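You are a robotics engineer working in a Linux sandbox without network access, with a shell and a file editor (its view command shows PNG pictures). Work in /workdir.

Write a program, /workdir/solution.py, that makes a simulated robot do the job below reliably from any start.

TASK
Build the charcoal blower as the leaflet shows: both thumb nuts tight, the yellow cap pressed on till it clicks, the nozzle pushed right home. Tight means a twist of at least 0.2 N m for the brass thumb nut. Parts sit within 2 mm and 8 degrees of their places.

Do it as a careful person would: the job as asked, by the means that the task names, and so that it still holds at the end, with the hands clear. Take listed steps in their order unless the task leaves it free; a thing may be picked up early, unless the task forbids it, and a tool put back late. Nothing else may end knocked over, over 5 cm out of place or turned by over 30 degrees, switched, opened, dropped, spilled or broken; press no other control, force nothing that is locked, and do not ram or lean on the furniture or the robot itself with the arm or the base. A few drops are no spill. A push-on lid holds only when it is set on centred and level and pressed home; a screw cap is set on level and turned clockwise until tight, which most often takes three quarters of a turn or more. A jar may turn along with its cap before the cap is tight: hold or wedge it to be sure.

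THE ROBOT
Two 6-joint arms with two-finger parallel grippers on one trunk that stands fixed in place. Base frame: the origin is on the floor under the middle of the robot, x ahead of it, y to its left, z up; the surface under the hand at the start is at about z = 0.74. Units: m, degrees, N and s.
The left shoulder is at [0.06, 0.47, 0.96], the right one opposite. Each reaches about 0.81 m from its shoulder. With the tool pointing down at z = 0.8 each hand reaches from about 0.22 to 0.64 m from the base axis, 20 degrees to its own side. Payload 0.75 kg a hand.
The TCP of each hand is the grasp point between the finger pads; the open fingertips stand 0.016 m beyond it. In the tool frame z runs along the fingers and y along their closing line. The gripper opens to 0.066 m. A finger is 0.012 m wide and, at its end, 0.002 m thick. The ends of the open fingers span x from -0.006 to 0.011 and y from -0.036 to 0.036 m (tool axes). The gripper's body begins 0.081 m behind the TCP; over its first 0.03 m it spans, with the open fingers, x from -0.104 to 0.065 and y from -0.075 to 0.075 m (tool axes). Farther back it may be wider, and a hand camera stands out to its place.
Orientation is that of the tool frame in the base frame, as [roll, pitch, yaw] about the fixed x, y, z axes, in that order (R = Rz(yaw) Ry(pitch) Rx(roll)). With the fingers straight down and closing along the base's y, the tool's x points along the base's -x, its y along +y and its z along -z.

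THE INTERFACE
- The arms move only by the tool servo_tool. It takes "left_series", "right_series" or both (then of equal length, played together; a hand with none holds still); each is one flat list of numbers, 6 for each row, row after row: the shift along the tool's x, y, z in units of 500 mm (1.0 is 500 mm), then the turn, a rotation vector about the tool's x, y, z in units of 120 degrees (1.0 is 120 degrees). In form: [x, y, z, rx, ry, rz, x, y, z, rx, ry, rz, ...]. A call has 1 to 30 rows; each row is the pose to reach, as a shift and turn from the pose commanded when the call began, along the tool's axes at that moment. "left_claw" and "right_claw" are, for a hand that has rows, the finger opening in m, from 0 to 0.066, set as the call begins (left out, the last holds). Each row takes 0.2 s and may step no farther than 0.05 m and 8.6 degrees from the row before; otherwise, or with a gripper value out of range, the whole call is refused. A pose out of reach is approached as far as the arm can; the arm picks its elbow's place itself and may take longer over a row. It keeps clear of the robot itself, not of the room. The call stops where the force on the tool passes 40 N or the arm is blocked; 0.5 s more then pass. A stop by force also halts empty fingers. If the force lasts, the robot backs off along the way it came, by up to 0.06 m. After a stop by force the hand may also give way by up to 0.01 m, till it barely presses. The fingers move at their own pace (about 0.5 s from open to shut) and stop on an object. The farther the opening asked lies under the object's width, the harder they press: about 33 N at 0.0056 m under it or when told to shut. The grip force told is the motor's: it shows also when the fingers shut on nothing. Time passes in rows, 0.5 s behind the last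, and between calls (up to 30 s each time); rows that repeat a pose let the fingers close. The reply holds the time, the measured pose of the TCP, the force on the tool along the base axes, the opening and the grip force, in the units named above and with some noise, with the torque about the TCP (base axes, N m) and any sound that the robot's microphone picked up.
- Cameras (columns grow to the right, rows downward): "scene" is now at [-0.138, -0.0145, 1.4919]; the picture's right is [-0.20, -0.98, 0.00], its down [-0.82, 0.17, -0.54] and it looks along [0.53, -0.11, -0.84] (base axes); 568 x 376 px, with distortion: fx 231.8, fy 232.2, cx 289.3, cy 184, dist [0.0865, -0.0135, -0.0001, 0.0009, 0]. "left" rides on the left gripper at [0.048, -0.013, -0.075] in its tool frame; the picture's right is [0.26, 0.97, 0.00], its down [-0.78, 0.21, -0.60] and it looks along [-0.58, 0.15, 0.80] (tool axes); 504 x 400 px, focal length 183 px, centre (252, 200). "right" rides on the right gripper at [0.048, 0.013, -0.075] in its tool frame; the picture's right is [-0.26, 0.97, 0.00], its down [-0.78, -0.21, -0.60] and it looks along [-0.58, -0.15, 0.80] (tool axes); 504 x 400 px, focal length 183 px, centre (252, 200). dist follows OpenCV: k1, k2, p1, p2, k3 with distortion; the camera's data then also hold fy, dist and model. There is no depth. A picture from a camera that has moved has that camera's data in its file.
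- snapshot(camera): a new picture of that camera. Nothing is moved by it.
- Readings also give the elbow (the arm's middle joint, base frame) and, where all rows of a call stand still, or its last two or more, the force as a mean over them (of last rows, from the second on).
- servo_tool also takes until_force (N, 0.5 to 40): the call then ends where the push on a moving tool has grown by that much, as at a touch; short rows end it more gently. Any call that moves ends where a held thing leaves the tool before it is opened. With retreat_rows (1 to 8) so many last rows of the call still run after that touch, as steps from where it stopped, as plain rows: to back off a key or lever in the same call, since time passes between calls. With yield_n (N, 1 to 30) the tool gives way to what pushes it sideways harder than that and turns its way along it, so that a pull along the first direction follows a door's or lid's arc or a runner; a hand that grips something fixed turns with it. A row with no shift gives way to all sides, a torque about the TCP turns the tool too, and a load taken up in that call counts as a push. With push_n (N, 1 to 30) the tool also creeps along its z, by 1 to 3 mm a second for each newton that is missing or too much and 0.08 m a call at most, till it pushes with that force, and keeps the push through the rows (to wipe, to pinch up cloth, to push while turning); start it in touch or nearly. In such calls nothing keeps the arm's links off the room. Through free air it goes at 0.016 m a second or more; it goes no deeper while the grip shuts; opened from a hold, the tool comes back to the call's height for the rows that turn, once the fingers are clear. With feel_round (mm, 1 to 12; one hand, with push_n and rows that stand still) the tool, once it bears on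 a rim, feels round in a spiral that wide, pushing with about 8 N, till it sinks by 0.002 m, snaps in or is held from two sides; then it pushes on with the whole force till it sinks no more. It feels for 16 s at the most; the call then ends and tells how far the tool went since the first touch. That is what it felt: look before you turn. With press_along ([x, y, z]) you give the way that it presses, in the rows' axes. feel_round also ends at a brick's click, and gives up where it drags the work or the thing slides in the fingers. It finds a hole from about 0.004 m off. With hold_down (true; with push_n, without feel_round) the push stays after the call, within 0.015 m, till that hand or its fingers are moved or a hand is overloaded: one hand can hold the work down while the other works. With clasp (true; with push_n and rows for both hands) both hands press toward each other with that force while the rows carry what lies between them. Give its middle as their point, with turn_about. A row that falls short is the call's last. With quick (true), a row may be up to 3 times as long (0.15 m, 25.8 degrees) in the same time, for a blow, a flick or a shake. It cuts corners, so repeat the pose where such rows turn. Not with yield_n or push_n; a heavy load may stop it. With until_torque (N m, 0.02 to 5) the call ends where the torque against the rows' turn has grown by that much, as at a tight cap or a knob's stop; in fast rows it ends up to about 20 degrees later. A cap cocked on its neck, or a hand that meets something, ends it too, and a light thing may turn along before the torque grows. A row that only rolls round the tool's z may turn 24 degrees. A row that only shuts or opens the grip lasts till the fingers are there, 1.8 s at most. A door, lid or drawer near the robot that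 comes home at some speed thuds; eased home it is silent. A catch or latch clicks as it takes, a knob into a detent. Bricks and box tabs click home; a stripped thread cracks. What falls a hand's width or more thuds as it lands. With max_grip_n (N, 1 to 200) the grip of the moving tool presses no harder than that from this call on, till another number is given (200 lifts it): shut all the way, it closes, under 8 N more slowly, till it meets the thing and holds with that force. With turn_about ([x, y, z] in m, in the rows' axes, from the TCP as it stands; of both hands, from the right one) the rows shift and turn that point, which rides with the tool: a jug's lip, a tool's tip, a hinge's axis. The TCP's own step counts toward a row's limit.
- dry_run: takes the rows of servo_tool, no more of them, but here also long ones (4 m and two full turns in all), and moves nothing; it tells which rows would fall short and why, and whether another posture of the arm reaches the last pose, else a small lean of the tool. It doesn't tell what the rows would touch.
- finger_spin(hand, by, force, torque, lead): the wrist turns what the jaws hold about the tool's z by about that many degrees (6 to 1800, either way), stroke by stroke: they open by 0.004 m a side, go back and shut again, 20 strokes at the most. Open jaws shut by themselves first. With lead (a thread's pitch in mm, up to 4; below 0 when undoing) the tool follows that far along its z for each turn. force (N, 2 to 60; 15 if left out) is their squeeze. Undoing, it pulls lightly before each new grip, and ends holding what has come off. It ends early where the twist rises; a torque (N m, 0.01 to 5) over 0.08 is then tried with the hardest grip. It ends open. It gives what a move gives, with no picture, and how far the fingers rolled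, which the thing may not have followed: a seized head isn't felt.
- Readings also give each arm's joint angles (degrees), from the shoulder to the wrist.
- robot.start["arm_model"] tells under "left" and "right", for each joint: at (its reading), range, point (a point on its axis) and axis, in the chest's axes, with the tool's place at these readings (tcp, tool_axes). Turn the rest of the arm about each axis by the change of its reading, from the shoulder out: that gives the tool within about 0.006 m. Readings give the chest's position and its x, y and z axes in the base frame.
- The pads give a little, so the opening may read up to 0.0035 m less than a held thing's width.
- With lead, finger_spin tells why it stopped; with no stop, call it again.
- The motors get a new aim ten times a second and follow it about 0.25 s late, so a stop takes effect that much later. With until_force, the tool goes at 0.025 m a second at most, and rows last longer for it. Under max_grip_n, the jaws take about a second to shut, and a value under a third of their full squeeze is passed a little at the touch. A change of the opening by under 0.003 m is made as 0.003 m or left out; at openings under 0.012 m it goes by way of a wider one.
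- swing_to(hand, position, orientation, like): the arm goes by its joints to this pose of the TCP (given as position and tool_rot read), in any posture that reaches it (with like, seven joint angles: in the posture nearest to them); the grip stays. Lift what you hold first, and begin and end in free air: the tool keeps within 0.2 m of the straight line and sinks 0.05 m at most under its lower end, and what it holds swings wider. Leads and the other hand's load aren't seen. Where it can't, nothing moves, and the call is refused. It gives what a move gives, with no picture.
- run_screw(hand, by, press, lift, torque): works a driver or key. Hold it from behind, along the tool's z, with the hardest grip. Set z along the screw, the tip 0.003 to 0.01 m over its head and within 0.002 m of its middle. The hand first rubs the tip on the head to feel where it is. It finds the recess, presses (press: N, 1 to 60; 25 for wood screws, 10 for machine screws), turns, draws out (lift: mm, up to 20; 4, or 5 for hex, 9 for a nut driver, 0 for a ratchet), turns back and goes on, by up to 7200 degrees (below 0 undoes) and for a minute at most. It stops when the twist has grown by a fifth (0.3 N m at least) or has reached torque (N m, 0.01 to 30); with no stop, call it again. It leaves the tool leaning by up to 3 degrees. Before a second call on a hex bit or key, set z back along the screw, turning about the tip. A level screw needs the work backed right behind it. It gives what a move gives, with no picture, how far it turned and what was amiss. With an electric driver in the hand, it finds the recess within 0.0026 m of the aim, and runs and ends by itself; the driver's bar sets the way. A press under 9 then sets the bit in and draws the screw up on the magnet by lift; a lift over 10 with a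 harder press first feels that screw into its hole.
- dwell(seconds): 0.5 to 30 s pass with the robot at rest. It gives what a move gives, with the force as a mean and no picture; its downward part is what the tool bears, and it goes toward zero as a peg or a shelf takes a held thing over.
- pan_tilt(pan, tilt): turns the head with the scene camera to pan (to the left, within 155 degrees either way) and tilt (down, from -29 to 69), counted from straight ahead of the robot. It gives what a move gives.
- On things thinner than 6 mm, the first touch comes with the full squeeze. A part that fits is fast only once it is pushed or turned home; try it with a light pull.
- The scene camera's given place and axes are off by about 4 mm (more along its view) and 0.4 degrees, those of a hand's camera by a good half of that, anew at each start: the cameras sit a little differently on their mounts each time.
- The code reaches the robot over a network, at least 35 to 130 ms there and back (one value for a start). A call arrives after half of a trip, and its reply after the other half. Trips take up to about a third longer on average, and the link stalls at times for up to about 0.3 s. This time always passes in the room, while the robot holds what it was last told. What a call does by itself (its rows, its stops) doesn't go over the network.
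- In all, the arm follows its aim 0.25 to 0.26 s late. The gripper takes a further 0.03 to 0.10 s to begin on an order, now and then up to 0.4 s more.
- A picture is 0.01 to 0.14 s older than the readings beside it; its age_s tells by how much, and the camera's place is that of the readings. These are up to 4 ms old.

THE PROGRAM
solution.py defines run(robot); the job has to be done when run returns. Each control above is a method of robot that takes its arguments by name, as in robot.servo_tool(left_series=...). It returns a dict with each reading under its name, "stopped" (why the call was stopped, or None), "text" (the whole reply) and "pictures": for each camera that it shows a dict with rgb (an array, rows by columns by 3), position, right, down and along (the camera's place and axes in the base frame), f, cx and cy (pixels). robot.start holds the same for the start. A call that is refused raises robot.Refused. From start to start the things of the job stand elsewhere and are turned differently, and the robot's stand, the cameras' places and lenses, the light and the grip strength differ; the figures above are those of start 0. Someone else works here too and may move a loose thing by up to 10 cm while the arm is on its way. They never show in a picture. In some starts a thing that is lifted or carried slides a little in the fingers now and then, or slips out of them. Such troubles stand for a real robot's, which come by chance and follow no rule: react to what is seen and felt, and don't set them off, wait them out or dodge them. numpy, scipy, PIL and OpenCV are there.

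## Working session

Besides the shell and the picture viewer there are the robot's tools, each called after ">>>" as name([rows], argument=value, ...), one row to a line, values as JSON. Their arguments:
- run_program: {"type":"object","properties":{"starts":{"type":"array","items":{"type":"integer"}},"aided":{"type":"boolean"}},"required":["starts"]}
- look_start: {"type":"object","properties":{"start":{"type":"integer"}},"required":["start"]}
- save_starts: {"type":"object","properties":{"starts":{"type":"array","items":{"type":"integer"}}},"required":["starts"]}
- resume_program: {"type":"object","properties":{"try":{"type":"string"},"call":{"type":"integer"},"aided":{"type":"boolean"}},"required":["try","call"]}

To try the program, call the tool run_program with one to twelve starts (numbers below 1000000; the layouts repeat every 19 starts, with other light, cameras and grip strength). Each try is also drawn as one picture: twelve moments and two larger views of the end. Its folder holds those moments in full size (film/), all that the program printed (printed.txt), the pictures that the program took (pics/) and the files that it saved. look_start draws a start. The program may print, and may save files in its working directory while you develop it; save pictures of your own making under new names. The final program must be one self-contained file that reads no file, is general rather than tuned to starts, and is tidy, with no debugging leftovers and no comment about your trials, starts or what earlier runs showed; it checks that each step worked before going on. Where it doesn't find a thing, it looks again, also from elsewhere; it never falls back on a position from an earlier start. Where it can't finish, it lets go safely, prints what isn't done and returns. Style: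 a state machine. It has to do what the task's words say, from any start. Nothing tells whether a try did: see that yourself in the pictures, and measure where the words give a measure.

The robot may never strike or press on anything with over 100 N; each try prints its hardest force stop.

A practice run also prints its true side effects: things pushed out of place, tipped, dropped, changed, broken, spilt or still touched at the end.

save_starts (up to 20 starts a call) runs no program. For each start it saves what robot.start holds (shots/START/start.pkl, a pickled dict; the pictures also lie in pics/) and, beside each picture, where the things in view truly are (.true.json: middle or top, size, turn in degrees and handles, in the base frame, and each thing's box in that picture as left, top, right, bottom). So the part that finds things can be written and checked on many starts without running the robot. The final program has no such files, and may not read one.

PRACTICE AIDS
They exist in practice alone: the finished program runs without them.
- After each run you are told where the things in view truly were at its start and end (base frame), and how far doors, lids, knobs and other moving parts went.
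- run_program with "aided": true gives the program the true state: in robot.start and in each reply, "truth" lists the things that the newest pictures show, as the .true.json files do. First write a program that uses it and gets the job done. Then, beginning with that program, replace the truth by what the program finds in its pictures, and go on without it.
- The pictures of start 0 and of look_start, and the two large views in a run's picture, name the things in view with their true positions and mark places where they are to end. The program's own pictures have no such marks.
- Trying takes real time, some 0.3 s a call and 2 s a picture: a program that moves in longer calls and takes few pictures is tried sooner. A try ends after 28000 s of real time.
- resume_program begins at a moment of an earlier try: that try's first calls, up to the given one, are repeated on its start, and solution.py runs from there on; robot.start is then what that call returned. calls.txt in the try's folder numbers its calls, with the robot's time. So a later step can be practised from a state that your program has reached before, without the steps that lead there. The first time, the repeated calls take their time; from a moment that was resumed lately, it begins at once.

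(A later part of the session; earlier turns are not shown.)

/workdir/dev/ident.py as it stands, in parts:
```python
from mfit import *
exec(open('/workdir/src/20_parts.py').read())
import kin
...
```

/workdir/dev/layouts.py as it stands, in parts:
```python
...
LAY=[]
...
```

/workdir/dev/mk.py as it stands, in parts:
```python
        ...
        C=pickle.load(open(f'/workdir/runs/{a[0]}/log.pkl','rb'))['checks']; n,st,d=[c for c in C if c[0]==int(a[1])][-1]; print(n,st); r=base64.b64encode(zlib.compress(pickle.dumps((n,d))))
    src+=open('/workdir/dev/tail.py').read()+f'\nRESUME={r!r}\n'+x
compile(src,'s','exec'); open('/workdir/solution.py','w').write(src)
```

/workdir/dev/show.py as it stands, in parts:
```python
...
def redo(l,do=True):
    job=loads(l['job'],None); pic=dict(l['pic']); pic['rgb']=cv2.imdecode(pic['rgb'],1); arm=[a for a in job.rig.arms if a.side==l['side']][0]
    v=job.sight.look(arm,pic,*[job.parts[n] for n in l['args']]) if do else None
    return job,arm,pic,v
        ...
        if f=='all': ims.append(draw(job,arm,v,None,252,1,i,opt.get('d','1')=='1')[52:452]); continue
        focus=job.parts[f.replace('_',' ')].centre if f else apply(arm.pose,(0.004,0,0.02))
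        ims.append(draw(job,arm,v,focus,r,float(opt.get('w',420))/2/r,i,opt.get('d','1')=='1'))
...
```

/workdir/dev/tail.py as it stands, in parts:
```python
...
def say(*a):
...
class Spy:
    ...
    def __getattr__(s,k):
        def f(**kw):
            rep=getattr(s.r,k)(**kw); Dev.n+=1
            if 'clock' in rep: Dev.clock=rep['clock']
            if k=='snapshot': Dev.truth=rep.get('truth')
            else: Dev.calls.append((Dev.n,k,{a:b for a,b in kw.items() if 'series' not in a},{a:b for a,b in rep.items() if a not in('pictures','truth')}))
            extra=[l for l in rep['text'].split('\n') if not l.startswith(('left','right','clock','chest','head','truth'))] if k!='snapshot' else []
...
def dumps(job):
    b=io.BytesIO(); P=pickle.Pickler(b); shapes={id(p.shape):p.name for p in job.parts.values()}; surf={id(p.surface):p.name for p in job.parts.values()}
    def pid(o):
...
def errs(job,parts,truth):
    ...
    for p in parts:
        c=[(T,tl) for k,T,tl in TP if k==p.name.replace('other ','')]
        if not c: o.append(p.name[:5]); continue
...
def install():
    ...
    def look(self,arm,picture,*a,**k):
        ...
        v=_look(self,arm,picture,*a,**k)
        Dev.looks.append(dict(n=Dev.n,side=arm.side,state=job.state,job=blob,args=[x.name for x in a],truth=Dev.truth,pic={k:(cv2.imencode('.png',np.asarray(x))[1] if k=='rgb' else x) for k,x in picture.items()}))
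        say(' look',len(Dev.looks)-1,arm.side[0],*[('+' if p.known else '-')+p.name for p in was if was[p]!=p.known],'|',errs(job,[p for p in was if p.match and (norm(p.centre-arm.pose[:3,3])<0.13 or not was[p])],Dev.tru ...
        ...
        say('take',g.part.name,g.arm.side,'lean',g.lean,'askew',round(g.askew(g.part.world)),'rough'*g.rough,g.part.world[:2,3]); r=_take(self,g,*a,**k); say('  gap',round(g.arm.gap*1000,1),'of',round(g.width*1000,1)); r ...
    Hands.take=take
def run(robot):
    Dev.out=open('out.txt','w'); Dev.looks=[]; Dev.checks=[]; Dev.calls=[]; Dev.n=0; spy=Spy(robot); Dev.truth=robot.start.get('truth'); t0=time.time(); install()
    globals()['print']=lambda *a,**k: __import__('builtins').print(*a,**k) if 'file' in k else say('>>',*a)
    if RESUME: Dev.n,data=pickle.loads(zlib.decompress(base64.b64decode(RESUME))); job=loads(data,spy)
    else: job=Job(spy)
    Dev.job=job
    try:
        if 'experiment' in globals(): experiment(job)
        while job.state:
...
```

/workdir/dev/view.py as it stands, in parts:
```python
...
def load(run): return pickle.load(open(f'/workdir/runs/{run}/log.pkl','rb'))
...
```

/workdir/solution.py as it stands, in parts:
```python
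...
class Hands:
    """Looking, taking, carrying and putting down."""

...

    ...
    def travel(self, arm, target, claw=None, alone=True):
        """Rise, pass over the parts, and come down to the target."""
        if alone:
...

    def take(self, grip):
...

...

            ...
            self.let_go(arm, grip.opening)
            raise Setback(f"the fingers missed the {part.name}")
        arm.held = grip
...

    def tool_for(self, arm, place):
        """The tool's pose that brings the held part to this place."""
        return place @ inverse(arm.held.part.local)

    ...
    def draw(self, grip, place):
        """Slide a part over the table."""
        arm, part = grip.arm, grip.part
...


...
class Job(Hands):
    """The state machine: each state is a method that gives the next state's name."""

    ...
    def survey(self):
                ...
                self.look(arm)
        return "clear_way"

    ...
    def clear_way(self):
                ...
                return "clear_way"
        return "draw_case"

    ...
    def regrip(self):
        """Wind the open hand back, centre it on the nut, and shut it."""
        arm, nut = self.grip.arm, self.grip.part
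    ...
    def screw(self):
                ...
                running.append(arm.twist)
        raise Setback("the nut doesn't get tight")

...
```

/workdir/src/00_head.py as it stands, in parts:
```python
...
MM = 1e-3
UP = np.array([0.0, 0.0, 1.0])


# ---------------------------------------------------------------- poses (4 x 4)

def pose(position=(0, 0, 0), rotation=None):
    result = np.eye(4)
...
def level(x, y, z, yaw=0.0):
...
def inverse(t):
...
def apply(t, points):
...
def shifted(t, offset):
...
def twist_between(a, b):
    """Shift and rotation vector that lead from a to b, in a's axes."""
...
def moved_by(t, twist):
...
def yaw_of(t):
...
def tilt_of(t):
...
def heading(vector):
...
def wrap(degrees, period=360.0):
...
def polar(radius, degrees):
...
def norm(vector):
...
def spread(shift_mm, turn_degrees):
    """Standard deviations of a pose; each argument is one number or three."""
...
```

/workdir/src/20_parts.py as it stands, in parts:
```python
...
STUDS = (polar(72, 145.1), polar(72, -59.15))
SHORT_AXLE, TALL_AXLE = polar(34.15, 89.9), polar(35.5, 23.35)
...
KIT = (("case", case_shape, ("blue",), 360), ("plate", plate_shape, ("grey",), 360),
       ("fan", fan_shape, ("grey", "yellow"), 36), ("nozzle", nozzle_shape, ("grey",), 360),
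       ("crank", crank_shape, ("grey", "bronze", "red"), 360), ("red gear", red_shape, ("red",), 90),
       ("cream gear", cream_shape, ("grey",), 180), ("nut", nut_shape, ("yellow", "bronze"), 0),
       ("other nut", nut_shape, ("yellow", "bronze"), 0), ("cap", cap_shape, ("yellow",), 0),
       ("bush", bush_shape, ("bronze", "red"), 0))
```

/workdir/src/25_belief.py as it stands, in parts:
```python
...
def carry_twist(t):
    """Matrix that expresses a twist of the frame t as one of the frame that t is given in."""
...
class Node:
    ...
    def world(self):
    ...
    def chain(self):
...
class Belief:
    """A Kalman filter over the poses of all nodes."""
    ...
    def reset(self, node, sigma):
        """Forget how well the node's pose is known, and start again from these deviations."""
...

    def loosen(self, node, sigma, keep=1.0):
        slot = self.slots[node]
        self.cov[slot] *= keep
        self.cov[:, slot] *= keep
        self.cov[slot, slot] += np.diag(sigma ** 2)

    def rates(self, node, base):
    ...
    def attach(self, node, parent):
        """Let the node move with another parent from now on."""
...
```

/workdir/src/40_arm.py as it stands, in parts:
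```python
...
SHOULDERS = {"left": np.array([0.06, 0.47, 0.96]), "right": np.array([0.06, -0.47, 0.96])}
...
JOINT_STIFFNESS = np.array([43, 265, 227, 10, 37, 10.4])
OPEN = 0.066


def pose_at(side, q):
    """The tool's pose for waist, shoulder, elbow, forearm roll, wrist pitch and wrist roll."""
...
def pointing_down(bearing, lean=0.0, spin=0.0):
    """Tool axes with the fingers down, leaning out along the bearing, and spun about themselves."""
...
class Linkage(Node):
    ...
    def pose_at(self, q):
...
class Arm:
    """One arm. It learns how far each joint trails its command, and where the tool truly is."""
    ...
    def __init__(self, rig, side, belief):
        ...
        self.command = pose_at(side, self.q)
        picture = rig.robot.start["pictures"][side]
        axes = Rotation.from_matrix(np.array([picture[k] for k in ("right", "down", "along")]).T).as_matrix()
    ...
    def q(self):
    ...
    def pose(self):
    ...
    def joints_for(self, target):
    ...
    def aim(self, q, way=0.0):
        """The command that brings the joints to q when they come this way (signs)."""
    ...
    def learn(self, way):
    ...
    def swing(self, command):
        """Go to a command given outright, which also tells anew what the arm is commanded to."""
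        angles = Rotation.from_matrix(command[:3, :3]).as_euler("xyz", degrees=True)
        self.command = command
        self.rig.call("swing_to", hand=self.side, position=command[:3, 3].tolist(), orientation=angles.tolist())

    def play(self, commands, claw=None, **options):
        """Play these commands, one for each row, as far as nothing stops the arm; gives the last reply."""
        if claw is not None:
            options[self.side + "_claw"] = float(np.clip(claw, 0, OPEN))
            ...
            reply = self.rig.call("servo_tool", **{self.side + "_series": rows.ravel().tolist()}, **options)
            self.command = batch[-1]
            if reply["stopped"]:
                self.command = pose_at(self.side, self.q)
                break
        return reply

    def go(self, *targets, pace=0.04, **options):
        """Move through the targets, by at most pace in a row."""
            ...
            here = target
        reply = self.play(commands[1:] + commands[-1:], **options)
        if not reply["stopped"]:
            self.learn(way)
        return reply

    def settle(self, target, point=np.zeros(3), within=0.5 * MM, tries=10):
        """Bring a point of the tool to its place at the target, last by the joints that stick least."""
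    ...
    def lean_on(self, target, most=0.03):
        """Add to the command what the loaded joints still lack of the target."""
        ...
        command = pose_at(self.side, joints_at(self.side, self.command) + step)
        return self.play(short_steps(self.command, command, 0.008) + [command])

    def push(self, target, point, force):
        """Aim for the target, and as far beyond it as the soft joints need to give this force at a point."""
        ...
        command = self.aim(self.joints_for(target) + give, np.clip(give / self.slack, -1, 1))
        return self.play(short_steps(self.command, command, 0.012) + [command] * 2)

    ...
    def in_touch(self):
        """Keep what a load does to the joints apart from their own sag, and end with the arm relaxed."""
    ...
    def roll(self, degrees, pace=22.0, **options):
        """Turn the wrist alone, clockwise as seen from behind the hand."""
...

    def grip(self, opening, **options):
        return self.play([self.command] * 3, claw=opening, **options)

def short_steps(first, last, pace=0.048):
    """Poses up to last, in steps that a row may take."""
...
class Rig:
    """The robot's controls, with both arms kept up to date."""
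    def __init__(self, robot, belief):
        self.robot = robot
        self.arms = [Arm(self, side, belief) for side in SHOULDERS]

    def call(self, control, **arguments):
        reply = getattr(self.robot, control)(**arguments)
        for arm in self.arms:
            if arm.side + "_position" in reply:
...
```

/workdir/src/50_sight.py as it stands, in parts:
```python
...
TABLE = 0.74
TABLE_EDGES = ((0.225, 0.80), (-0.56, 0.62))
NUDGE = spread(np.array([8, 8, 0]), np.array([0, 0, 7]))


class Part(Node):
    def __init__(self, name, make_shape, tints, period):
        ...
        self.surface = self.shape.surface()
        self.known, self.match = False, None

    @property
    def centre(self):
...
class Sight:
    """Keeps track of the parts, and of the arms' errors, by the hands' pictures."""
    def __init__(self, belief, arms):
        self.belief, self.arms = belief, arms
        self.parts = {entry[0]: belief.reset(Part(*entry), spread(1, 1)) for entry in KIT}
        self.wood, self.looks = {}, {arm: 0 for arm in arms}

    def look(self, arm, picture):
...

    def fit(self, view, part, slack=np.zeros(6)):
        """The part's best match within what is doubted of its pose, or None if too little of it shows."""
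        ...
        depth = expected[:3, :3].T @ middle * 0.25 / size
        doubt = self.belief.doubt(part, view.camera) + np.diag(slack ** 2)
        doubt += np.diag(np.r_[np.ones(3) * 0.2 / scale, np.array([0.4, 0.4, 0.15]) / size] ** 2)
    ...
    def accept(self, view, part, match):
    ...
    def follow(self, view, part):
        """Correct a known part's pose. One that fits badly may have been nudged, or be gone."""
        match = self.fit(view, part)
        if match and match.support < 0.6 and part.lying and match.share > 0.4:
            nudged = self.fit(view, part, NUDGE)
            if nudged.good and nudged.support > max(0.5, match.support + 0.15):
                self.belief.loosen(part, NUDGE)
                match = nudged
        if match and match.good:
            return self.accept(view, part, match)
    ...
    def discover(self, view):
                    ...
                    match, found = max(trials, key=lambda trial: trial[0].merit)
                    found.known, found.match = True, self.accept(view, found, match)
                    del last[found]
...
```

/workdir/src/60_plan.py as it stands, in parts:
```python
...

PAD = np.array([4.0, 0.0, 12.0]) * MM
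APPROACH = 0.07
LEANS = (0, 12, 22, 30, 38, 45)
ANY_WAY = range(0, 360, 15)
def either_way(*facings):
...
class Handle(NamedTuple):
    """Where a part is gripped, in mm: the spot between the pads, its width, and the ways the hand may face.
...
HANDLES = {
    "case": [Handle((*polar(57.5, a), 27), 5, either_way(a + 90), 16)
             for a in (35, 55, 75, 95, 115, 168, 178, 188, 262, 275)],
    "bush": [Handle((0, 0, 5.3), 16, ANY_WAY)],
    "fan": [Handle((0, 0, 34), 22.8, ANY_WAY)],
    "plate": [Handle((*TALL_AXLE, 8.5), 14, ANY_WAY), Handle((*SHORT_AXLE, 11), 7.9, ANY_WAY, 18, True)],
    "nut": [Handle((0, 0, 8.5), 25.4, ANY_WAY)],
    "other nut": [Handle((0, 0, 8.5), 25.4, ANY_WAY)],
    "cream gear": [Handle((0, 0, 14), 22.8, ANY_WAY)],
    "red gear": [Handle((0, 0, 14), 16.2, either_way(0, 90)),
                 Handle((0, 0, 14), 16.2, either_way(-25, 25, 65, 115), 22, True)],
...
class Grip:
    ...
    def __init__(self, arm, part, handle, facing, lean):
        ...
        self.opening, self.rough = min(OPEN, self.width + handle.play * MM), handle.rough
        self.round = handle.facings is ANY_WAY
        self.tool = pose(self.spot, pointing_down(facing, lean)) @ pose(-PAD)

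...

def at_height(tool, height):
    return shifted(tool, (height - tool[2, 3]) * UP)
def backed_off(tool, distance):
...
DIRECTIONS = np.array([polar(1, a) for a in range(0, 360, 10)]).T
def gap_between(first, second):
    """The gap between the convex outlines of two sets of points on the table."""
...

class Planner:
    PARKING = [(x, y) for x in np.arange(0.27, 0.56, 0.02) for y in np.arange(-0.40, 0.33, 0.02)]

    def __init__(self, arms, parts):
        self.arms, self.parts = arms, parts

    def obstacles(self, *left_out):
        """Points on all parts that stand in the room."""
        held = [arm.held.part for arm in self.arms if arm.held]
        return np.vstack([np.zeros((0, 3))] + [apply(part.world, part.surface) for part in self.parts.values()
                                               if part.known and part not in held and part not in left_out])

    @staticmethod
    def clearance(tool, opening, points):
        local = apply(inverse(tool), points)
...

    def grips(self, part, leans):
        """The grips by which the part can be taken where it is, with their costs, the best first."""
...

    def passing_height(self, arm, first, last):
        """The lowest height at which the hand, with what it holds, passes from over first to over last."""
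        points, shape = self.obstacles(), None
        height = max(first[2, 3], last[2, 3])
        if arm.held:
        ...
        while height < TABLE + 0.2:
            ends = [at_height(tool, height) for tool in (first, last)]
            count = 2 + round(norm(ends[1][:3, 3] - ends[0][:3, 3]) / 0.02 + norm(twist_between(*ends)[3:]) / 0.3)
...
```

```bash
cd /workdir && cp -r src dev/old/src_ctx3 && python3 - <<'E'
def sub(p,*pairs):
    s=open(p).read()
    for a,b in pairs:
        assert s.count(a)==1,(p,a,s.count(a)); s=s.replace(a,b)
    open(p,'w').write(s)
sub('src/00_head.py',('UP = np.array([0.0, 0.0, 1.0])\n','''UP = np.array([0.0, 0.0, 1.0])


class Setback(Exception):
    """Something didn't go as meant; the job frees its hand, takes stock and tries again."""
'''))
sub('src/20_parts.py',('''("nut", nut_shape, ("yellow", "bronze"), 0),
       ("other nut", nut_shape''','''("nut", nut_shape, ("yellow", "bronze"), 0),
       ("nut", nut_shape'''))
sub('src/25_belief.py',('''    def loosen(self, node, sigma, keep=1.0):
        slot = self.slots[node]
        self.cov[slot] *= keep
        self.cov[:, slot] *= keep
        self.cov[slot, slot] += np.diag(sigma ** 2)
''','''    def loosen(self, node, sigma, keep=1.0, axes=None):
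        """Add doubt to the node's pose, along its own axes or those of a frame given in them."""
        slot, root = self.slots[node], np.diag(sigma) if axes is None else carry_twist(axes) * sigma
        self.cov[slot] *= keep
        self.cov[:, slot] *= keep
        self.cov[slot, slot] += root @ root.T
'''))
sub('src/40_arm.py',('''OPEN = 0.066
''','''OPEN = 0.066
PAD, FINGERTIPS = np.array([4.0, 0.0, 12.0]) * MM, np.array([4.3, 0.0, 14.6]) * MM
'''),
('''        self.command = command
        self.rig.call("swing_to", hand=self.side, position=command[:3, 3].tolist(), orientation=angles.tolist())
''','''        self.rig.call("swing_to", hand=self.side, position=command[:3, 3].tolist(), orientation=angles.tolist())
        self.command = command
'''),
('''        """Play these commands, one for each row, as far as nothing stops the arm; gives the last reply."""
''','''        """Play these commands, one for each row; tells whether they ended at a torque that was asked for."""
        self.rig.moved = self
'''),
('''            self.command = batch[-1]
            if reply["stopped"]:
                self.command = pose_at(self.side, self.q)
                break
        return reply
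''','''            self.command = pose_at(self.side, self.q) if reply["stopped"] else batch[-1]
            if self.held and self.gap < self.held.least:
                raise Setback(f"the {self.held.part.name} has slipped in the fingers")
            if reply["stopped"] and "until_torque" in options:
                return True
            if reply["stopped"]:
                raise Setback(f"the {self.side} arm was {reply['stopped']}")
        return False
'''),
('''        reply = self.play(commands[1:] + commands[-1:], **options)
        if not reply["stopped"]:
            self.learn(way)
        return reply
''','''        self.play(commands[1:] + commands[-1:], **options)
        self.learn(way)
'''),
('        return self.play(short_steps(self.command, command, 0.008)','        self.play(short_steps(self.command, command, 0.008)'),
('        return self.play(short_steps(self.command, command, 0.012)','        self.play(short_steps(self.command, command, 0.012)'),
('        return self.play([self.command] * 3, claw=opening, **options)','        self.play([self.command] * 3, claw=opening)'),
('def grip(self, opening, **options):','def grip(self, opening):'),
('''        self.robot = robot
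        self.arms = [Arm(self, side, belief) for side in SHOULDERS]

    def call(self, control, **arguments):
        reply = getattr(self.robot, control)(**arguments)
''','''        self.robot, self.heard = robot, ""
        self.arms = [Arm(self, side, belief) for side in SHOULDERS]
        self.moved = self.arms[0]

    def call(self, control, **arguments):
        try:
            reply = getattr(self.robot, control)(**arguments)
        except self.robot.Refused as refusal:
            raise Setback(f"{control} was refused: {refusal}") from None
        self.heard += str(reply.get("heard", ""))
'''))
sub('src/50_sight.py',
('''NUDGE = spread(np.array([8, 8, 0]), np.array([0, 0, 7]))
''','''NUDGE = spread(np.array([8, 8, 0]), np.array([0, 0, 7]))
SLIDE = spread(np.array([3, 0, 4]), np.array([0, 6, 0]))
PLAY = spread(np.array([0, 0, 3]), np.array([0, 0, 10]))
'''),
('''        self.known, self.match = False, None
''','''        self.known, self.match, self.searches = False, None, 0
'''),
('''        self.parts = {entry[0]: belief.reset(Part(*entry), spread(1, 1)) for entry in KIT}
        self.wood, self.looks = {}, {arm: 0 for arm in arms}
''','''        self.parts = [belief.reset(Part(*entry), spread(1, 1)) for entry in KIT]
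        self.wood, self.looks = {}, {arm: 0 for arm in arms}
'''),
('''    def fit(self, view, part, slack=np.zeros(6)):''','''    def fit(self, view, part):'''),
(''' + np.diag(slack ** 2)''',''),
('''        """Correct a known part's pose. One that fits badly may have been nudged, or be gone."""
        match = self.fit(view, part)
        if match and match.support < 0.6 and part.lying and match.share > 0.4:
            nudged = self.fit(view, part, NUDGE)
            if nudged.good and nudged.support > max(0.5, match.support + 0.15):
                self.belief.loosen(part, NUDGE)
                match = nudged
''','''        """Correct a known part's pose. One that fits badly may have been nudged, have slid, or be gone."""
        match, held = self.fit(view, part), any(part.parent is arm.tool for arm in self.arms)
        if match and (held or (match.support < 0.6 or not match.good) and match.share > 0.4):
            before = self.belief.cov.copy()
            if held:
                self.belief.loosen(part, SLIDE, axes=inverse(part.local) @ pose(PAD))
            else:
                self.belief.loosen(part, NUDGE if part.lying else PLAY)
            moved = self.fit(view, part)
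            if moved.good and moved.support > (max(0.45, match.support + 0.12) if match.good else 0.45):
                match = moved
            else:
                self.belief.cov = before
'''),
("found.known, found.match = True, self.accept(view, found, match)","found.known, found.match, found.searches = True, self.accept(view, found, match), 0"))
s=open('src/50_sight.py').read().replace('self.parts.values()','self.parts'); open('src/50_sight.py','w').write(s)

s=open('src/60_plan.py').read()
s=s.replace('PAD = np.array([4.0, 0.0, 12.0]) * MM\n','').replace('''    "other nut": [Handle((0, 0, 8.5), 25.4, ANY_WAY)],\n''','').replace('self.parts.values()','self.parts')
s=s.replace('''             for a in (35, 55, 75, 95, 115, 168, 178, 188, 262, 275)],''','''             for a in (35, 55, 75, 95, 115, 168, 178, 188, 262, 275)]
    + [Handle((82.2, y, 22), 7.3, either_way(90), 14, True) for y in (-38, 38)],''')
s=s.replace('''        self.round = handle.facings is ANY_WAY
''','''        self.least, self.round = max(self.width - 5 * MM, self.width / 2), handle.facings is ANY_WAY
''')
a=s.index('class Planner'); b=s.index('    @staticmethod\n    def clearance')
s=s[:a]+'''class Planner:
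    PARKING = [(x, y) for x in np.arange(0.27, 0.56, 0.02) for y in np.arange(-0.44, 0.40, 0.02)]

    def __init__(self, arms, parts):
        self.arms, self.parts = arms, parts
        self.span = -0.2, 0.2

    def obstacles(self, left_out=None):
        """Points on all parts that stand in the room, but for one and what is mounted on it."""
        moving = [arm.tool for arm in self.arms] + [left_out]
        return np.vstack([np.zeros((0, 3))] + [apply(part.world, part.surface) for part in self.parts
                                               if part.known and not any(link in moving for link in part.chain())])

'''+s[b:]
a=s.index('    def grips(self'); b=s.index('    def passing_height')
s=s[:a]+'''    def grips(self, part, places, leans, rough=True):
        """The grips that can hold the part at one of the places, as (cost, grip, place), the best first."""
        points, rated = self.obstacles(part), []
        if part.name == "case":
            points = np.vstack([points] + [apply(places[0] @ inverse(part.world) @ other.world, other.surface)
                                           for other in self.parts if part in other.chain()[1:]])
        for grip in (Grip(arm, part, handle, facing, lean) for arm in self.arms for handle in HANDLES[part.name]
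                     for facing in handle.facings for lean in leans if rough or not handle.rough):
            cost, place = min(((self.cost(grip, place, points), place) for place in places), key=first)
            if cost < math.inf:
                rated.append((cost, grip, place))
        return sorted(rated, key=first)

    def best_of(self, rated, place, points):
        """Of these grips, the one that also serves best at another place, with the summed cost."""
        best = math.inf, None, None
        for cost, grip, goal in rated:
            if cost < best[0]:
                best = min(best, (cost + self.cost(grip, place, points), grip, goal), key=first)
        return best

    def drawing(self, part, goal):
        """The best grip to slide the part to the goal: one on the side that leads; or None."""
        way = heading(goal[:3, 3] - part.world[:3, 3]) - yaw_of(part.world)
        rated = [(cost + abs(wrap(heading(grip.spot) - way)) / 10, grip, place)
                 for cost, grip, place in self.grips(part, [part.world], LEANS)]
        return self.best_of(rated, goal, self.obstacles(part))[1]

    def parking(self, part, keep_free, onward=None):
        """A grip and a free place for the part, where one of the onward grips can take it; or None."""
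        points = self.obstacles(part)
        others = [other.footprint() for other in self.parts if other.lying and other is not part]
        across = np.vstack(others + [part.footprint()])[:, 1]
        self.span = min(self.span[0], across.min()), max(self.span[1], across.max())
        takers = {grip.arm for _, grip, _ in onward} if onward else self.arms
        firsts = {arm: (0, arm.held) for arm in self.arms if arm.held}
        for cost, grip, _ in [] if firsts else self.grips(part, [part.world], LEANS):
            firsts.setdefault((grip.arm, grip.lean), (cost, grip))
        offers = []
        for cost, grip in firsts.values():
            start = apply(part.world, grip.spot)[:2]
            for spot in self.PARKING:
                reach = min(norm(spot - arm.shoulder[:2]) for arm in takers)
                if 0.3 < reach < 0.535:
                    worth = cost + 8 * norm(spot - start) + 25 * max(0, reach - 0.49)
                    offers += [(worth + abs(askew) / 40, grip, spot, askew) for askew in (0, -40, 40, -80, 80)]
        best = math.inf, None
        for worth, grip, spot, askew in sorted(offers, key=first):
            if worth > best[0] - 0.5:
                break
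            yaw = heading(spot - grip.arm.shoulder[:2]) + askew - grip.facing
            place = level(*spot, TABLE, yaw) @ pose((*-grip.spot[:2], 0))
            footprint = part.footprint(place)
            low, high = footprint.min(0), footprint.max(0)
            if low[0] < TABLE_EDGES[0][0] + 0.015 or low[1] < self.span[0] or high[1] > self.span[1]:
                continue
            room = min(gap_between(footprint, other) for other in others + keep_free)
            total = worth + self.cost(grip, place, points) + max(0, 0.04 - room) * 100 if room > 0.02 else math.inf
            if total < best[0] and onward:
                total += (self.best_of(onward, place, points)[0] - onward[0][0]) / 2
            best = min(best, (total, (grip, place)), key=first)
        return best[1]

'''+s[b:]
s=s.replace('''def at_height(tool''','''def first(entry):
    return entry[0]


def at_height(tool''')
s=s.replace('def passing_height(self, arm, first, last):','def passing_height(self, arm, start, end):').replace('from over first to over last','from over start to over end').replace('max(first[2, 3], last[2, 3])','max(start[2, 3], end[2, 3])').replace('for tool in (first, last)]','for tool in (start, end)]')
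open('src/60_plan.py','w').write(s)
E
cat > src/70_hands.py <<'E'

# ---------------------------------------------------------------- handling the parts

class Hands:
    """Looking, taking, carrying and putting down."""

    def __init__(self, robot):
        self.belief = Belief()
        self.rig = Rig(robot, self.belief)
        self.sight = Sight(self.belief, self.rig.arms)
        self.parts = self.sight.parts
        self.planner = Planner(self.rig.arms, self.parts)

    def look(self, arm):
        self.sight.look(arm, self.rig.call("snapshot", camera=arm.side)["pictures"][arm.side])

    @staticmethod
    def over_table(arm, inward, reach, height, lean=0.0):
        bearing = -math.copysign(inward, arm.shoulder[1])
        return pose((*(arm.shoulder[:2] + polar(reach, bearing)), TABLE + height), pointing_down(bearing, lean))

    def home(self, arm):
        return self.over_table(arm, 0, 0.28, 0.22)

    def rest(self, arm):
        if norm(arm.pose[:3, 3] - self.home(arm)[:3, 3]) > 0.05:
            self.travel(arm, self.home(arm), claw=OPEN, alone=False)
            arm.swing(arm.aim(arm.q))

    def travel(self, arm, target, claw=None, alone=True):
        """Rise, pass over the parts, and come down to the target."""
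        if alone:
            self.rest(self.rig.other(arm))
        here = arm.pose
        height = self.planner.passing_height(arm, here, target)
        arm.go(at_height(here, height), at_height(target, height), target, pace=0.025 if arm.held else 0.045, claw=claw)

    def reach(self, grip):
        """Bring the open fingers round the part, looking again on the way down."""
        arm, part = grip.arm, grip.part
        planned = part.world

        def target():
            yaw = yaw_of(part.world) - yaw_of(planned)
            return grip.turned(part.world, (0 if grip.round else wrap(yaw, part.period)) - yaw) @ grip.tool

        self.travel(arm, backed_off(target(), APPROACH), claw=OPEN)
        self.belief.loosen(part, spread(np.array([2, 2, 0]), np.array([0, 0, 3])))
        for distance, claw in ((0.03, grip.opening), (0.0, None)):
            self.look(arm)
            if not part.match:
                part.known = not part.lying and part.known
                raise Setback(f"the {part.name} doesn't show where it was")
            if norm(part.world[:3, 3] - planned[:3, 3]) > 0.02:
                raise Setback(f"the {part.name} lies elsewhere")
            arm.go(backed_off(target(), distance + 3 * MM), pace=0.012, claw=claw)
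            arm.settle(backed_off(target(), distance), PAD, within=1.0 * MM)

    def take(self, grip):
        arm, part = grip.arm, grip.part
        self.reach(grip)
        arm.grip(0.0)
        if not grip.least < arm.gap < max(grip.width + 3 * MM, grip.rough * grip.opening):
            raise Setback(f"the fingers missed the {part.name}")
        arm.held = grip
        self.belief.attach(part, arm.tool)
        part.local = shifted(part.local, (0, -apply(part.local, grip.spot)[1], 0))
        self.belief.loosen(part, spread(np.array([1.0, 1.0, 0.4]), np.array([1.0, 1.0, 12 if grip.rough else 3])))

    def lift(self, grip):
        self.take(grip)
        grip.arm.go(shifted(grip.arm.pose, 0.015 * UP), pace=0.008)

    @staticmethod
    def tool_for(arm, place):
        """The tool's pose that brings the held part to this place."""
        return place @ inverse(arm.held.part.local)

    def let_go(self, arm):
        """Open the fingers, leave the part on the table under them, and look where it stands."""
        grip, part, arm.held = arm.held, arm.held.part, None
        self.belief.attach(part, None)
        part.local = level(*part.world[:2, 3], TABLE, yaw_of(part.world))
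        self.belief.reset(part, spread(np.array([5, 5, 0.2]), np.array([0.2, 0.2, 5])))
        arm.grip(grip.opening)
        arm.go(backed_off(arm.pose, 0.05), pace=0.015)
        self.look(arm)

    def put_down(self, grip, place):
        arm = grip.arm
        self.travel(arm, shifted(place @ grip.tool, 0.02 * UP))
        self.look(arm)
        place = grip.turned(place, yaw_of(grip.part.world) - yaw_of(place))
        arm.go(self.tool_for(arm, shifted(place, 4 * MM * UP)), pace=0.012)
        arm.go(self.tool_for(arm, shifted(place, -1.5 * MM * UP)), pace=0.003)
        self.let_go(arm)

    def move(self, grip, place):
        self.lift(grip)
        self.put_down(grip, place)

    def draw(self, grip, place):
        """Slide a part over the table."""
        arm = grip.arm
        self.take(grip)
        start, end = arm.pose, at_height(place @ grip.tool, arm.pose[2, 3])
        with arm.in_touch():
            arm.go(*(moved_by(start, twist_between(start, end) * k / 8) for k in range(1, 9)), pace=0.015)
            for _ in range(4):
                if norm(twist_between(arm.pose, end)[:3]) > 4 * MM:
                    arm.lean_on(end)
        self.let_go(arm)
E
cat > src/80_job.py <<'E'

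# ---------------------------------------------------------------- the job

WORK_PLACE = level(0.31, -0.01, TABLE)
SHAKEN = spread(np.array([1, 1, 0]), np.array([0, 0, 1]))
HOVER, PECK, SEATED = 4 * MM, 8 * MM, 2 * MM
STROKE, ROLL_PAD = 250, np.array([1.5, 0.0, 12.0]) * MM
TOUR = ((10, 0.24, 10), (55, 0.28, 10), (55, 0.42, 15), (30, 0.42, 15), (5, 0.40, 15), (10, 0.52, 25), (35, 0.53, 25))


class Step(NamedTuple):
    """A part goes on its base, to a seat (mm and degrees). Coming along its way, it meets its pin so far (rise)
    before the seat. Some parts are then made fast, by the state named."""
    part: str
    base: str
    seat: tuple
    rise: float
    fasten: str = ""
    way: tuple = (0, 0, 1)
    leans: tuple = (0,)

    def place(self, distance=0.0):
        return level(*np.array(self.seat[:3]) * MM + distance * np.array(self.way), self.seat[3])


STEPS = (Step("bush", "case", (0, 0, 4.8, 0), 54.7 * MM),
         Step("fan", "case", (0, 0, 14.8, -90), 44.7 * MM),
         Step("plate", "case", (0, 0, 39.8, 0), 16.1 * MM),
         Step("nut", "case", (*STUDS[0], 43.2, 0), 12.7 * MM, "screw"),
         Step("nut", "case", (*STUDS[1], 43.2, 0), 12.7 * MM, "screw"),
         Step("cream gear", "plate", (*SHORT_AXLE, 6, -90), 21.7 * MM),
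         Step("red gear", "plate", (*TALL_AXLE, 18.1, -90), 31.5 * MM),
         Step("crank", "red gear", (0, 0, 8.7, 0), 12.1 * MM),
         Step("cap", "plate", (*TALL_AXLE, 39.8, 0), 9.8 * MM, "press"),
         Step("nozzle", "case", (-40, -84.8, 2, -90), 25.3 * MM, "push_home", (0, -1, 0), (12, 22, 30)))


class Job(Hands):
    """The state machine: each state is a method that gives the next state's name."""

    PATIENCE = 80

    def __init__(self, robot):
        super().__init__(robot)
        self.case, self.state = self.named("case")[0], "begin"
        self.done, self.effort, self.misses = 0, 0, 0
        self.grip, self.seat, self.fast = None, None, False

    def run(self):
        while self.state:
            self.advance()

    def advance(self):
        self.effort += 1
        try:
            self.state = getattr(self, self.state if self.effort <= self.PATIENCE else "finish")()
        except Setback as setback:
            print(f"Setback: {setback}.")
            self.state = "recover"

    # What the step at hand is about

    def named(self, name):
        return [part for part in self.parts if part.name == name]

    @property
    def step(self):
        return STEPS[self.done]

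    @property
    def base(self):
        return self.named(self.step.base)[0]

    def wanted(self):
        """The part for this step. Of the nuts, the left one goes first, to the left stud."""
        return max((part for part in self.named(self.step.part) if part.lying), key=lambda p: p.centre[1], default=None)

    def missing(self):
        """The lost parts that are worth a search now."""
        needed = ["case"] + [self.step.part] * (not self.wanted())
        return [part for part in self.parts if not part.known and (part.name in needed or not part.searches)]

    def work_zone(self):
        """The outlines that have to stay free for the case and the nozzle."""
        places, nozzle = (self.case.world, WORK_PLACE), self.named("nozzle")[0]
        final = places[0] if self.case_in_place() else WORK_PLACE
        return [np.vstack([self.case.footprint(place) for place in (places[0], final)]),
                np.vstack([nozzle.footprint(final @ STEPS[-1].place(distance)) for distance in (0, 0.05)])]

    def case_in_place(self):
        miss = twist_between(WORK_PLACE, self.case.world)
        return norm(miss[:2]) < 0.025 and abs(miss[5]) < math.radians(15)

    def in_the_way(self):
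        spared, zone = [self.case] + [self.wanted()] * self.case_in_place(), self.work_zone()
        return [part for part in self.parts if part.lying and part not in spared
                and min(gap_between(outline, part.footprint()) for outline in zone) < 0.015]

    def goal(self, distance):
        """The tool's pose with the held part so far from its seat. A level way is entered from above."""
        step, arm = self.step, self.grip.arm
        lift = max(0.0, distance - step.rise - HOVER) * (1 - step.way[2])
        place = self.base.world @ shifted(self.seat, distance * np.array(step.way) + lift * UP)
        tool = self.tool_for(arm, place)
        if not self.grip.part.period:
            tool = self.tool_for(arm, place @ level(0, 0, 0, yaw_of(place @ self.grip.tool) - yaw_of(tool)))
        return tool

    def offset(self):
        """How far the part is from its seat: along its way, and off it."""
        offset = (inverse(self.base.world) @ self.grip.part.world)[:3, 3] - self.seat[:3, 3]
        return float(offset @ self.step.way), norm(np.cross(offset, self.step.way))

    def leave(self, distance):
        """Let go of the held part, which now rests on its base so far from its seat."""
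        step, part, arm = self.step, self.grip.part, self.grip.arm
        self.belief.attach(part, self.base)
        turned = wrap(yaw_of(part.local) - step.seat[3], part.period or 360)
        part.local = step.place(distance) @ level(0, 0, 0, turned)
        self.belief.reset(part, spread(0.3 + np.array(step.way) ** 2, np.array([1.0, 1.0, 4])))
        self.belief.loosen(self.case, SHAKEN)
        arm.held, self.fast = None, not step.fasten
        arm.grip(self.grip.opening)

    def park(self, part, onward=None):
        """Move the part to a free place; if it can't be got at, move one of its neighbours instead."""
        plan = self.planner.parking(part, self.work_zone(), onward)
        return self.move(*plan) if plan else self.make_room(part)

    def make_room(self, part):
        around = (part.footprint()[:, None] + 0.05 * DIRECTIONS.T).reshape(-1, 2)
        gaps = [(gap_between(around, other.footprint()), other) for other in self.parts
                if other.lying and other not in (part, self.case)]
        for gap, other in sorted(gaps, key=first):
            if gap < 0.02 and (plan := self.planner.parking(other, self.work_zone() + [around])):
                return self.move(*plan)
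        self.effort += self.PATIENCE // 4
        part.known = part is self.case
        raise Setback(f"the {part.name} can't be got at")

    # States: finding the parts and making room

    def begin(self):
        for arm in self.rig.arms:
            self.sight.look(arm, self.rig.robot.start["pictures"][arm.side])
        for arm in self.rig.arms:
            arm.swing(arm.aim(arm.joints_for(self.home(arm))))
        return "search"

    def take_stock(self):
        if self.done == len(STEPS):
            return "finish"
        if self.grip and self.grip.part.parent is self.base:
            return "check"
        if self.missing():
            return "search"
        if self.in_the_way():
            return "clear_way"
        return "fetch" if self.case_in_place() else "draw_case"

    def search(self):
        """Look over the table, first where the missing parts were, and each time from other places."""
        missing = self.missing()
        rounds = max((part.searches for part in missing), default=0)
        if rounds >= 4:
            return "finish"
        aside, height = ((0, 0.16), (12, 0.135), (-6, 0.19), (6, 0.135))[rounds]
        last = missing[0].centre if missing else np.zeros(3)
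        for arm in sorted(self.rig.arms, key=lambda arm: norm(arm.shoulder - last)):
            views = [self.over_table(arm, inward + aside, reach, height, lean) for inward, reach, lean in TOUR]
            for view in sorted(views, key=lambda view: norm(apply(view, (0, 0, height)) - last)):
                if self.done + self.effort > 2 and not self.missing():
                    return "take_stock"
                self.travel(arm, view, claw=OPEN)
                self.look(arm)
        for part in self.missing():
            part.searches += 1
        return "take_stock"

    def clear_way(self):
        self.park(min(self.in_the_way(), key=lambda part: part.centre[0]))
        return "take_stock"

    def draw_case(self):
        """Slide the case to where both hands can work on it from straight above."""
        grip = self.planner.drawing(self.case, WORK_PLACE)
        if grip:
            self.draw(grip, WORK_PLACE)
        else:
            self.make_room(self.case)
        return "take_stock"

    # States: mounting a part

    def fetch(self):
        part, step = self.wanted(), self.step
        seats = [self.base.world @ step.place() @ level(0, 0, 0, yaw) for yaw in range(0, 360, part.period or 15)]
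        onward = self.planner.grips(part, seats, step.leans, rough=False)
        if not onward:
            return "draw_case"
        _, grip, place = self.planner.best_of(onward, part.world, self.planner.obstacles(part))
        if not grip:
            self.park(part, onward)
            return "take_stock"
        self.grip, self.seat, self.misses = grip, inverse(self.base.world) @ place, 0
        self.lift(grip)
        return "line_up"

    def line_up(self):
        """Hold the part just before its pin, by what the camera sees of both."""
        arm, part, rise = self.grip.arm, self.grip.part, self.step.rise
        self.travel(arm, self.goal(rise + 0.025))
        self.belief.loosen(part, spread(0.5, 1.0))
        self.look(arm)
        if not part.match:
            raise Setback(f"the {part.name} doesn't show in the fingers")
        arm.go(self.goal(rise + 2 * HOVER), pace=0.008)
        for looks in range(5):
            self.look(arm)
            if looks > 1 and self.offset()[1] < 0.6 * MM:
                break
            arm.settle(self.goal(rise + HOVER), part.local[:3, 3])
        return "enter"

    def enter(self):
        """Move the part onto its pin; if it lands on the pin's end instead, line it up anew."""
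        arm, step = self.grip.arm, self.step
        self.rig.heard = ""
        arm.go(self.goal(step.rise - PECK), pace=0.002)
        self.look(arm)
        if self.offset()[0] > step.rise - 3 * MM:
            arm.go(self.goal(step.rise + HOVER), pace=0.004)
            self.belief.loosen(self.case, SHAKEN)
            self.misses += 1
            if self.misses > 2:
                raise Setback(f"the {step.part} doesn't go on")
            return "line_up"
        if step.fasten in ("screw", "press"):
            self.leave(self.offset()[0])
            return "check"
        return "slide_on"

    def slide_on(self):
        """Move the part on to its seat, a little at a time. Where it sticks, ease it and turn it to and fro."""
        arm, part, seat = self.grip.arm, self.grip.part, self.seat
        twists = [0.0] + [degrees * 12 * MM / part.radius for degrees in (8, -8, 16, -16)]
        while twists:
            distance = self.offset()[0]
            arm.go(self.goal(max(distance - PECK, -SEATED)), pace=0.003)
            if distance < PECK - SEATED or self.offset()[0] > distance - 3 * MM:
                self.look(arm)
                if self.offset()[0] < 0.75 * SEATED:
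                    self.leave(0.0)
                    return "check"
                if self.offset()[0] > distance - 3 * MM:
                    self.seat = seat @ level(0, 0, 0, twists.pop(0))
                    arm.go(self.goal(self.offset()[0] + 1.5 * MM), pace=0.003)
        raise Setback(f"the {part.name} sticks before its seat")

    def check(self):
        """Look at the part on its base, from up to three sides, before making it fast or going on."""
        arm, part, step = self.grip.arm, self.grip.part, self.step
        arm.go(backed_off(arm.pose, 0.05), pace=0.015)
        self.look(arm)
        for aside in (-25, 25):
            if not (part.match and any(other.match for other in self.parts if other.parent and other is not part
                                       or other is self.case)):
                axes = pointing_down(heading(part.centre - arm.shoulder) + aside)
                self.travel(arm, pose(part.centre + 0.075 * UP, axes) @ pose((0.015, 0, 0)), claw=OPEN)
                self.look(arm)
        distance, off = self.offset()
        if not part.match or off > 1.5 * SEATED or distance > (step.rise if step.fasten else SEATED):
            self.belief.attach(part, None)
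            part.known = bool(part.match)
            raise Setback(f"the {part.name} isn't in its place")
        if not self.fast or distance > SEATED:
            return step.fasten
        self.done, self.effort, self.grip = self.done + 1, 0, None
        return "take_stock"

    # States: making a part fast

    def regrip_nut(self):
        """Wind the open hand back, centre it on the nut, and shut it."""
        arm, nut = self.grip.arm, self.grip.part

        def target():
            return pose(apply(nut.world, (0, 0, 7.5 * MM)), pointing_down(yaw_of(arm.pose) + 180)) @ pose(-ROLL_PAD)

        arm.grip(self.grip.opening)
        if norm(target()[:3, 3] - arm.pose[:3, 3]) > 0.01:
            arm.go(shifted(target(), 0.025 * UP), shifted(target(), 2 * MM * UP), pace=0.012)
        arm.swing(arm.aim(arm.q))
        arm.roll(-STROKE / 2 - arm.q[5])
        self.belief.loosen(nut, spread(np.array([0, 0, 0.6]), 0))
        self.belief.loosen(self.case, SHAKEN)
        self.look(arm)
        arm.settle(target(), ROLL_PAD, within=1.0 * MM)
        arm.grip(0.0)
        if not self.grip.least < arm.gap < self.grip.width + 3 * MM:
            raise Setback("the fingers missed the nut")

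    def screw(self):
        """Run the nut down in strokes, then turn it on by little steps till the twist has grown enough."""
        arm, running = self.grip.arm, []
        for _ in range(16):
            self.regrip_nut()
            stopped = arm.roll(STROKE, pace=10, until_torque=0.15)
            if not stopped and not (running and arm.twist > np.median(running) + 0.1):
                running.append(arm.twist)
                continue
            self.regrip_nut()
            twists = []
            while len(twists) < 20 and max(twists, default=0) < 0.35:
                arm.roll(4, pace=2)
                twists.append(arm.twist - np.median(running or [0.1]))
            if max(twists) > 0.2:
                self.fast = True
                arm.grip(self.grip.opening)
                return "check"
        raise Setback("the nut doesn't get tight")

    def clicked(self):
        return "snap" in self.rig.heard or "click" in self.rig.heard

    def press(self):
        """Press on the cap with the shut fingertips, ever harder, till it clicks."""
        arm, cap = self.grip.arm, self.grip.part
        target = pose(apply(cap.world, (0, 0, 15 * MM)), arm.pose[:3, :3]) @ pose(-FINGERTIPS)
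        arm.go(shifted(target, 0.02 * UP), claw=0.0, pace=0.012)
        arm.go(shifted(target, HOVER * UP), pace=0.008)
        arm.settle(shifted(target, SEATED * UP), FINGERTIPS, within=1.0 * MM)
        with arm.in_touch():
            for force in range(2, 30, 3):
                arm.push(target, FINGERTIPS, -force * UP)
                if self.clicked():
                    break
        self.belief.loosen(cap, spread(np.array([0, 0, 1.5]), 0))
        if not self.clicked():
            raise Setback("the cap hasn't clicked")
        self.fast = True
        arm.go(backed_off(arm.pose, 0.01), claw=OPEN, pace=0.008)
        return "check"

    def push_home(self):
        """Take the nozzle as it has settled, and push it up against the case."""
        arm, nozzle = self.grip.arm, self.grip.part
        self.reach(self.grip)
        arm.grip(0.0)
        if not self.grip.least < arm.gap < self.grip.width + 3 * MM:
            raise Setback("the fingers missed the nozzle")
        way = self.case.world[:3, :3] @ self.step.way
        with arm.in_touch():
            arm.go(shifted(arm.pose, -way * (max(self.offset()[0], 0) + HOVER)), pace=0.002)
            arm.grip(self.grip.opening)
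        self.belief.loosen(self.case, 2 * SHAKEN)
        self.belief.loosen(nozzle, spread(np.array([1.5, 0, 0]), 0))
        self.fast = True
        return "check"

    # States: when something has gone wrong, and at the end

    def recover(self):
        """Free the hand that moved last. What it still holds is set aside; what it has lost is sought."""
        arm = self.rig.moved
        grip, mounting = arm.held, arm.held and arm.held is self.grip
        on_pin = mounting and self.offset()[0] < self.step.rise + 2 * HOVER and self.offset()[1] < HOVER
        if not grip:
            arm.grip(arm.gap + 0.012)
            arm.go(at_height(arm.pose, min(arm.pose[2, 3] + 0.05, TABLE + 0.2)), pace=0.015)
            self.look(arm)
        elif arm.gap > grip.least and grip.part is not self.case:
            if on_pin:
                arm.go(self.goal(self.step.rise + 2 * HOVER), pace=0.004)
            plan = self.planner.parking(grip.part, self.work_zone())
            if not plan:
                return "finish"
            self.put_down(*plan)
        elif on_pin:
            self.leave(0.0)
        else:
            self.let_go(arm)
            grip.part.known = bool(grip.part.match)
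        return "take_stock"

    def finish(self):
        """Put down what is held, take both hands clear, and tell how far the job has got."""
        for arm in sorted(self.rig.arms, key=lambda arm: arm is not self.rig.moved):
            with contextlib.suppress(Setback):
                if arm.held:
                    self.rig.moved = arm
                    self.recover()
            with contextlib.suppress(Setback):
                if arm.held:
                    self.let_go(arm)
            with contextlib.suppress(Setback):
                self.rest(arm)
        left = [step.part for step in STEPS[self.done:]]
        print(f"Not done: the {', the '.join(left)}." if left else "The blower is built.")
        return None


def run(robot):
    Job(robot).run()
E
python3 - <<'E'
p='/workdir/dev/tail.py'; s=open(p).read()
s=s.replace('job.parts.values()','job.parts').replace('self.parts.values()','self.parts').replace(".replace('other ','')","")
s=s.replace("args=[x.name for x in a],","")
s=s.replace("""    Hands.take=take
""","""    Hands.take=take
    _off=Job.advance
    def advance(self):
        st=self.state; g=self.grip; d=self.done; _off(self)
        if st in('line_up','enter','slide_on','check','screw','press','push_home') and g:
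            b=self.named(STEPS[d].base)[0]; o=((inverse(b.world)@g.part.world)[:3,3]-self.seat[:3,3])*1000
            say('  off',o.round(1),'yaw',round(wrap(yaw_of(g.part.world)-yaw_of(b.world@self.seat),g.part.period or 1e-6),1),'tilt',round(tilt_of(g.part.world),1))
    Job.advance=advance
""")
open(p,'w').write(s)
for p in('show','t_plan'):
    s=open(f'/workdir/dev/{p}.py').read()
    s=s.replace('job.parts.values()','job.parts').replace(",*[job.parts[n] for n in l['args']]","").replace("job.parts[f.replace('_',' ')].centre","min(job.named(f.replace('_',' ')),key=lambda p:norm(p.centre-arm.pose[:3,3])).centre")
    open(f'/workdir/dev/{p}.py','w').write(s)
E
cat > dev/t_plan.py <<'E'
"""dry planning of the whole job on the true layouts"""
from layouts import *
import time
class Fake: Refused=KeyError
def setup(s):
    rb=Fake(); rb.start=pickle.load(open(f"/workdir/shots/{s}/start.pkl",'rb')); job=Job(rb)
    for k,T in LAY[s][0]:
        p=[p for p in job.named({'red':'red gear','cream':'cream gear'}.get(k,k)) if not p.known][0]; p.local=T; p.known=True
    return job
def tag(g): return f'{g.part.name[:5]}:{g.arm.side[0]}{g.lean}{"*"*g.rough}'
for s in map(int,sys.argv[1:]) if sys.argv[1:] else range(19):
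    job=setup(s); o=[]; t0=time.time()
    def move(g,pl): o.append('('+tag(g)+')'); g.part.local=pl
    def draw(g,pl): o.append('['+tag(g)+f',{heading(g.spot):.0f}]'); g.part.local=pl@level(-0.008,0,0,-5)
    def lift(g): o.append(tag(g)+f'/{g.askew(g.part.world):.0f}/{g.askew(job.base.world@job.seat):.0f}')
    def line_up():
        p=job.grip.part; p.parent=job.base; p.local=job.step.place(); job.done+=1; job.grip=None; job.effort=0; return 'take_stock'
    job.move,job.draw,job.lift,job.line_up=move,draw,lift,line_up
    job.finish=job.recover=job.search=lambda: None
    job.state='take_stock'; job.run(); print(s,job.done,f'{time.time()-t0:.0f}s',*o)
E
cd dev && python3 t_plan.py
```

```text
Traceback (most recent call last):
  File "/workdir/dev/t_plan.py", line 20, in <module>
    job.state='take_stock'; job.run(); print(s,job.done,f'{time.time()-t0:.0f}s',*o)
                            ~~~~~~~^^
  File "/workdir/src/80_job.py", line 51, in run
    self.advance()
    ~~~~~~~~~~~~^^
  File "/workdir/src/80_job.py", line 56, in advance
    self.state = getattr(self, self.state if self.effort <= self.PATIENCE else "finish")()
                 ~~~~~~~~~~~~~~~~~~~~~~~~~~~~~~~~~~~~~~~~~~~~~~~~~~~~~~~~~~~~~~~~~~~~~~~^^
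  File "/workdir/src/80_job.py", line 157, in take_stock
    if self.in_the_way():
       ~~~~~~~~~~~~~~~^^
  File "/workdir/src/80_job.py", line 95, in in_the_way
    spared, zone = [self.case] + [self.wanted()] * self.case_in_place(), self.work_zone()
                                 ~~~~~~~~~~~~~~~~^~~~~~~~~~~~~~~~~~~~~~
TypeError: can't multiply sequence by non-int of type 'numpy.bool'
```

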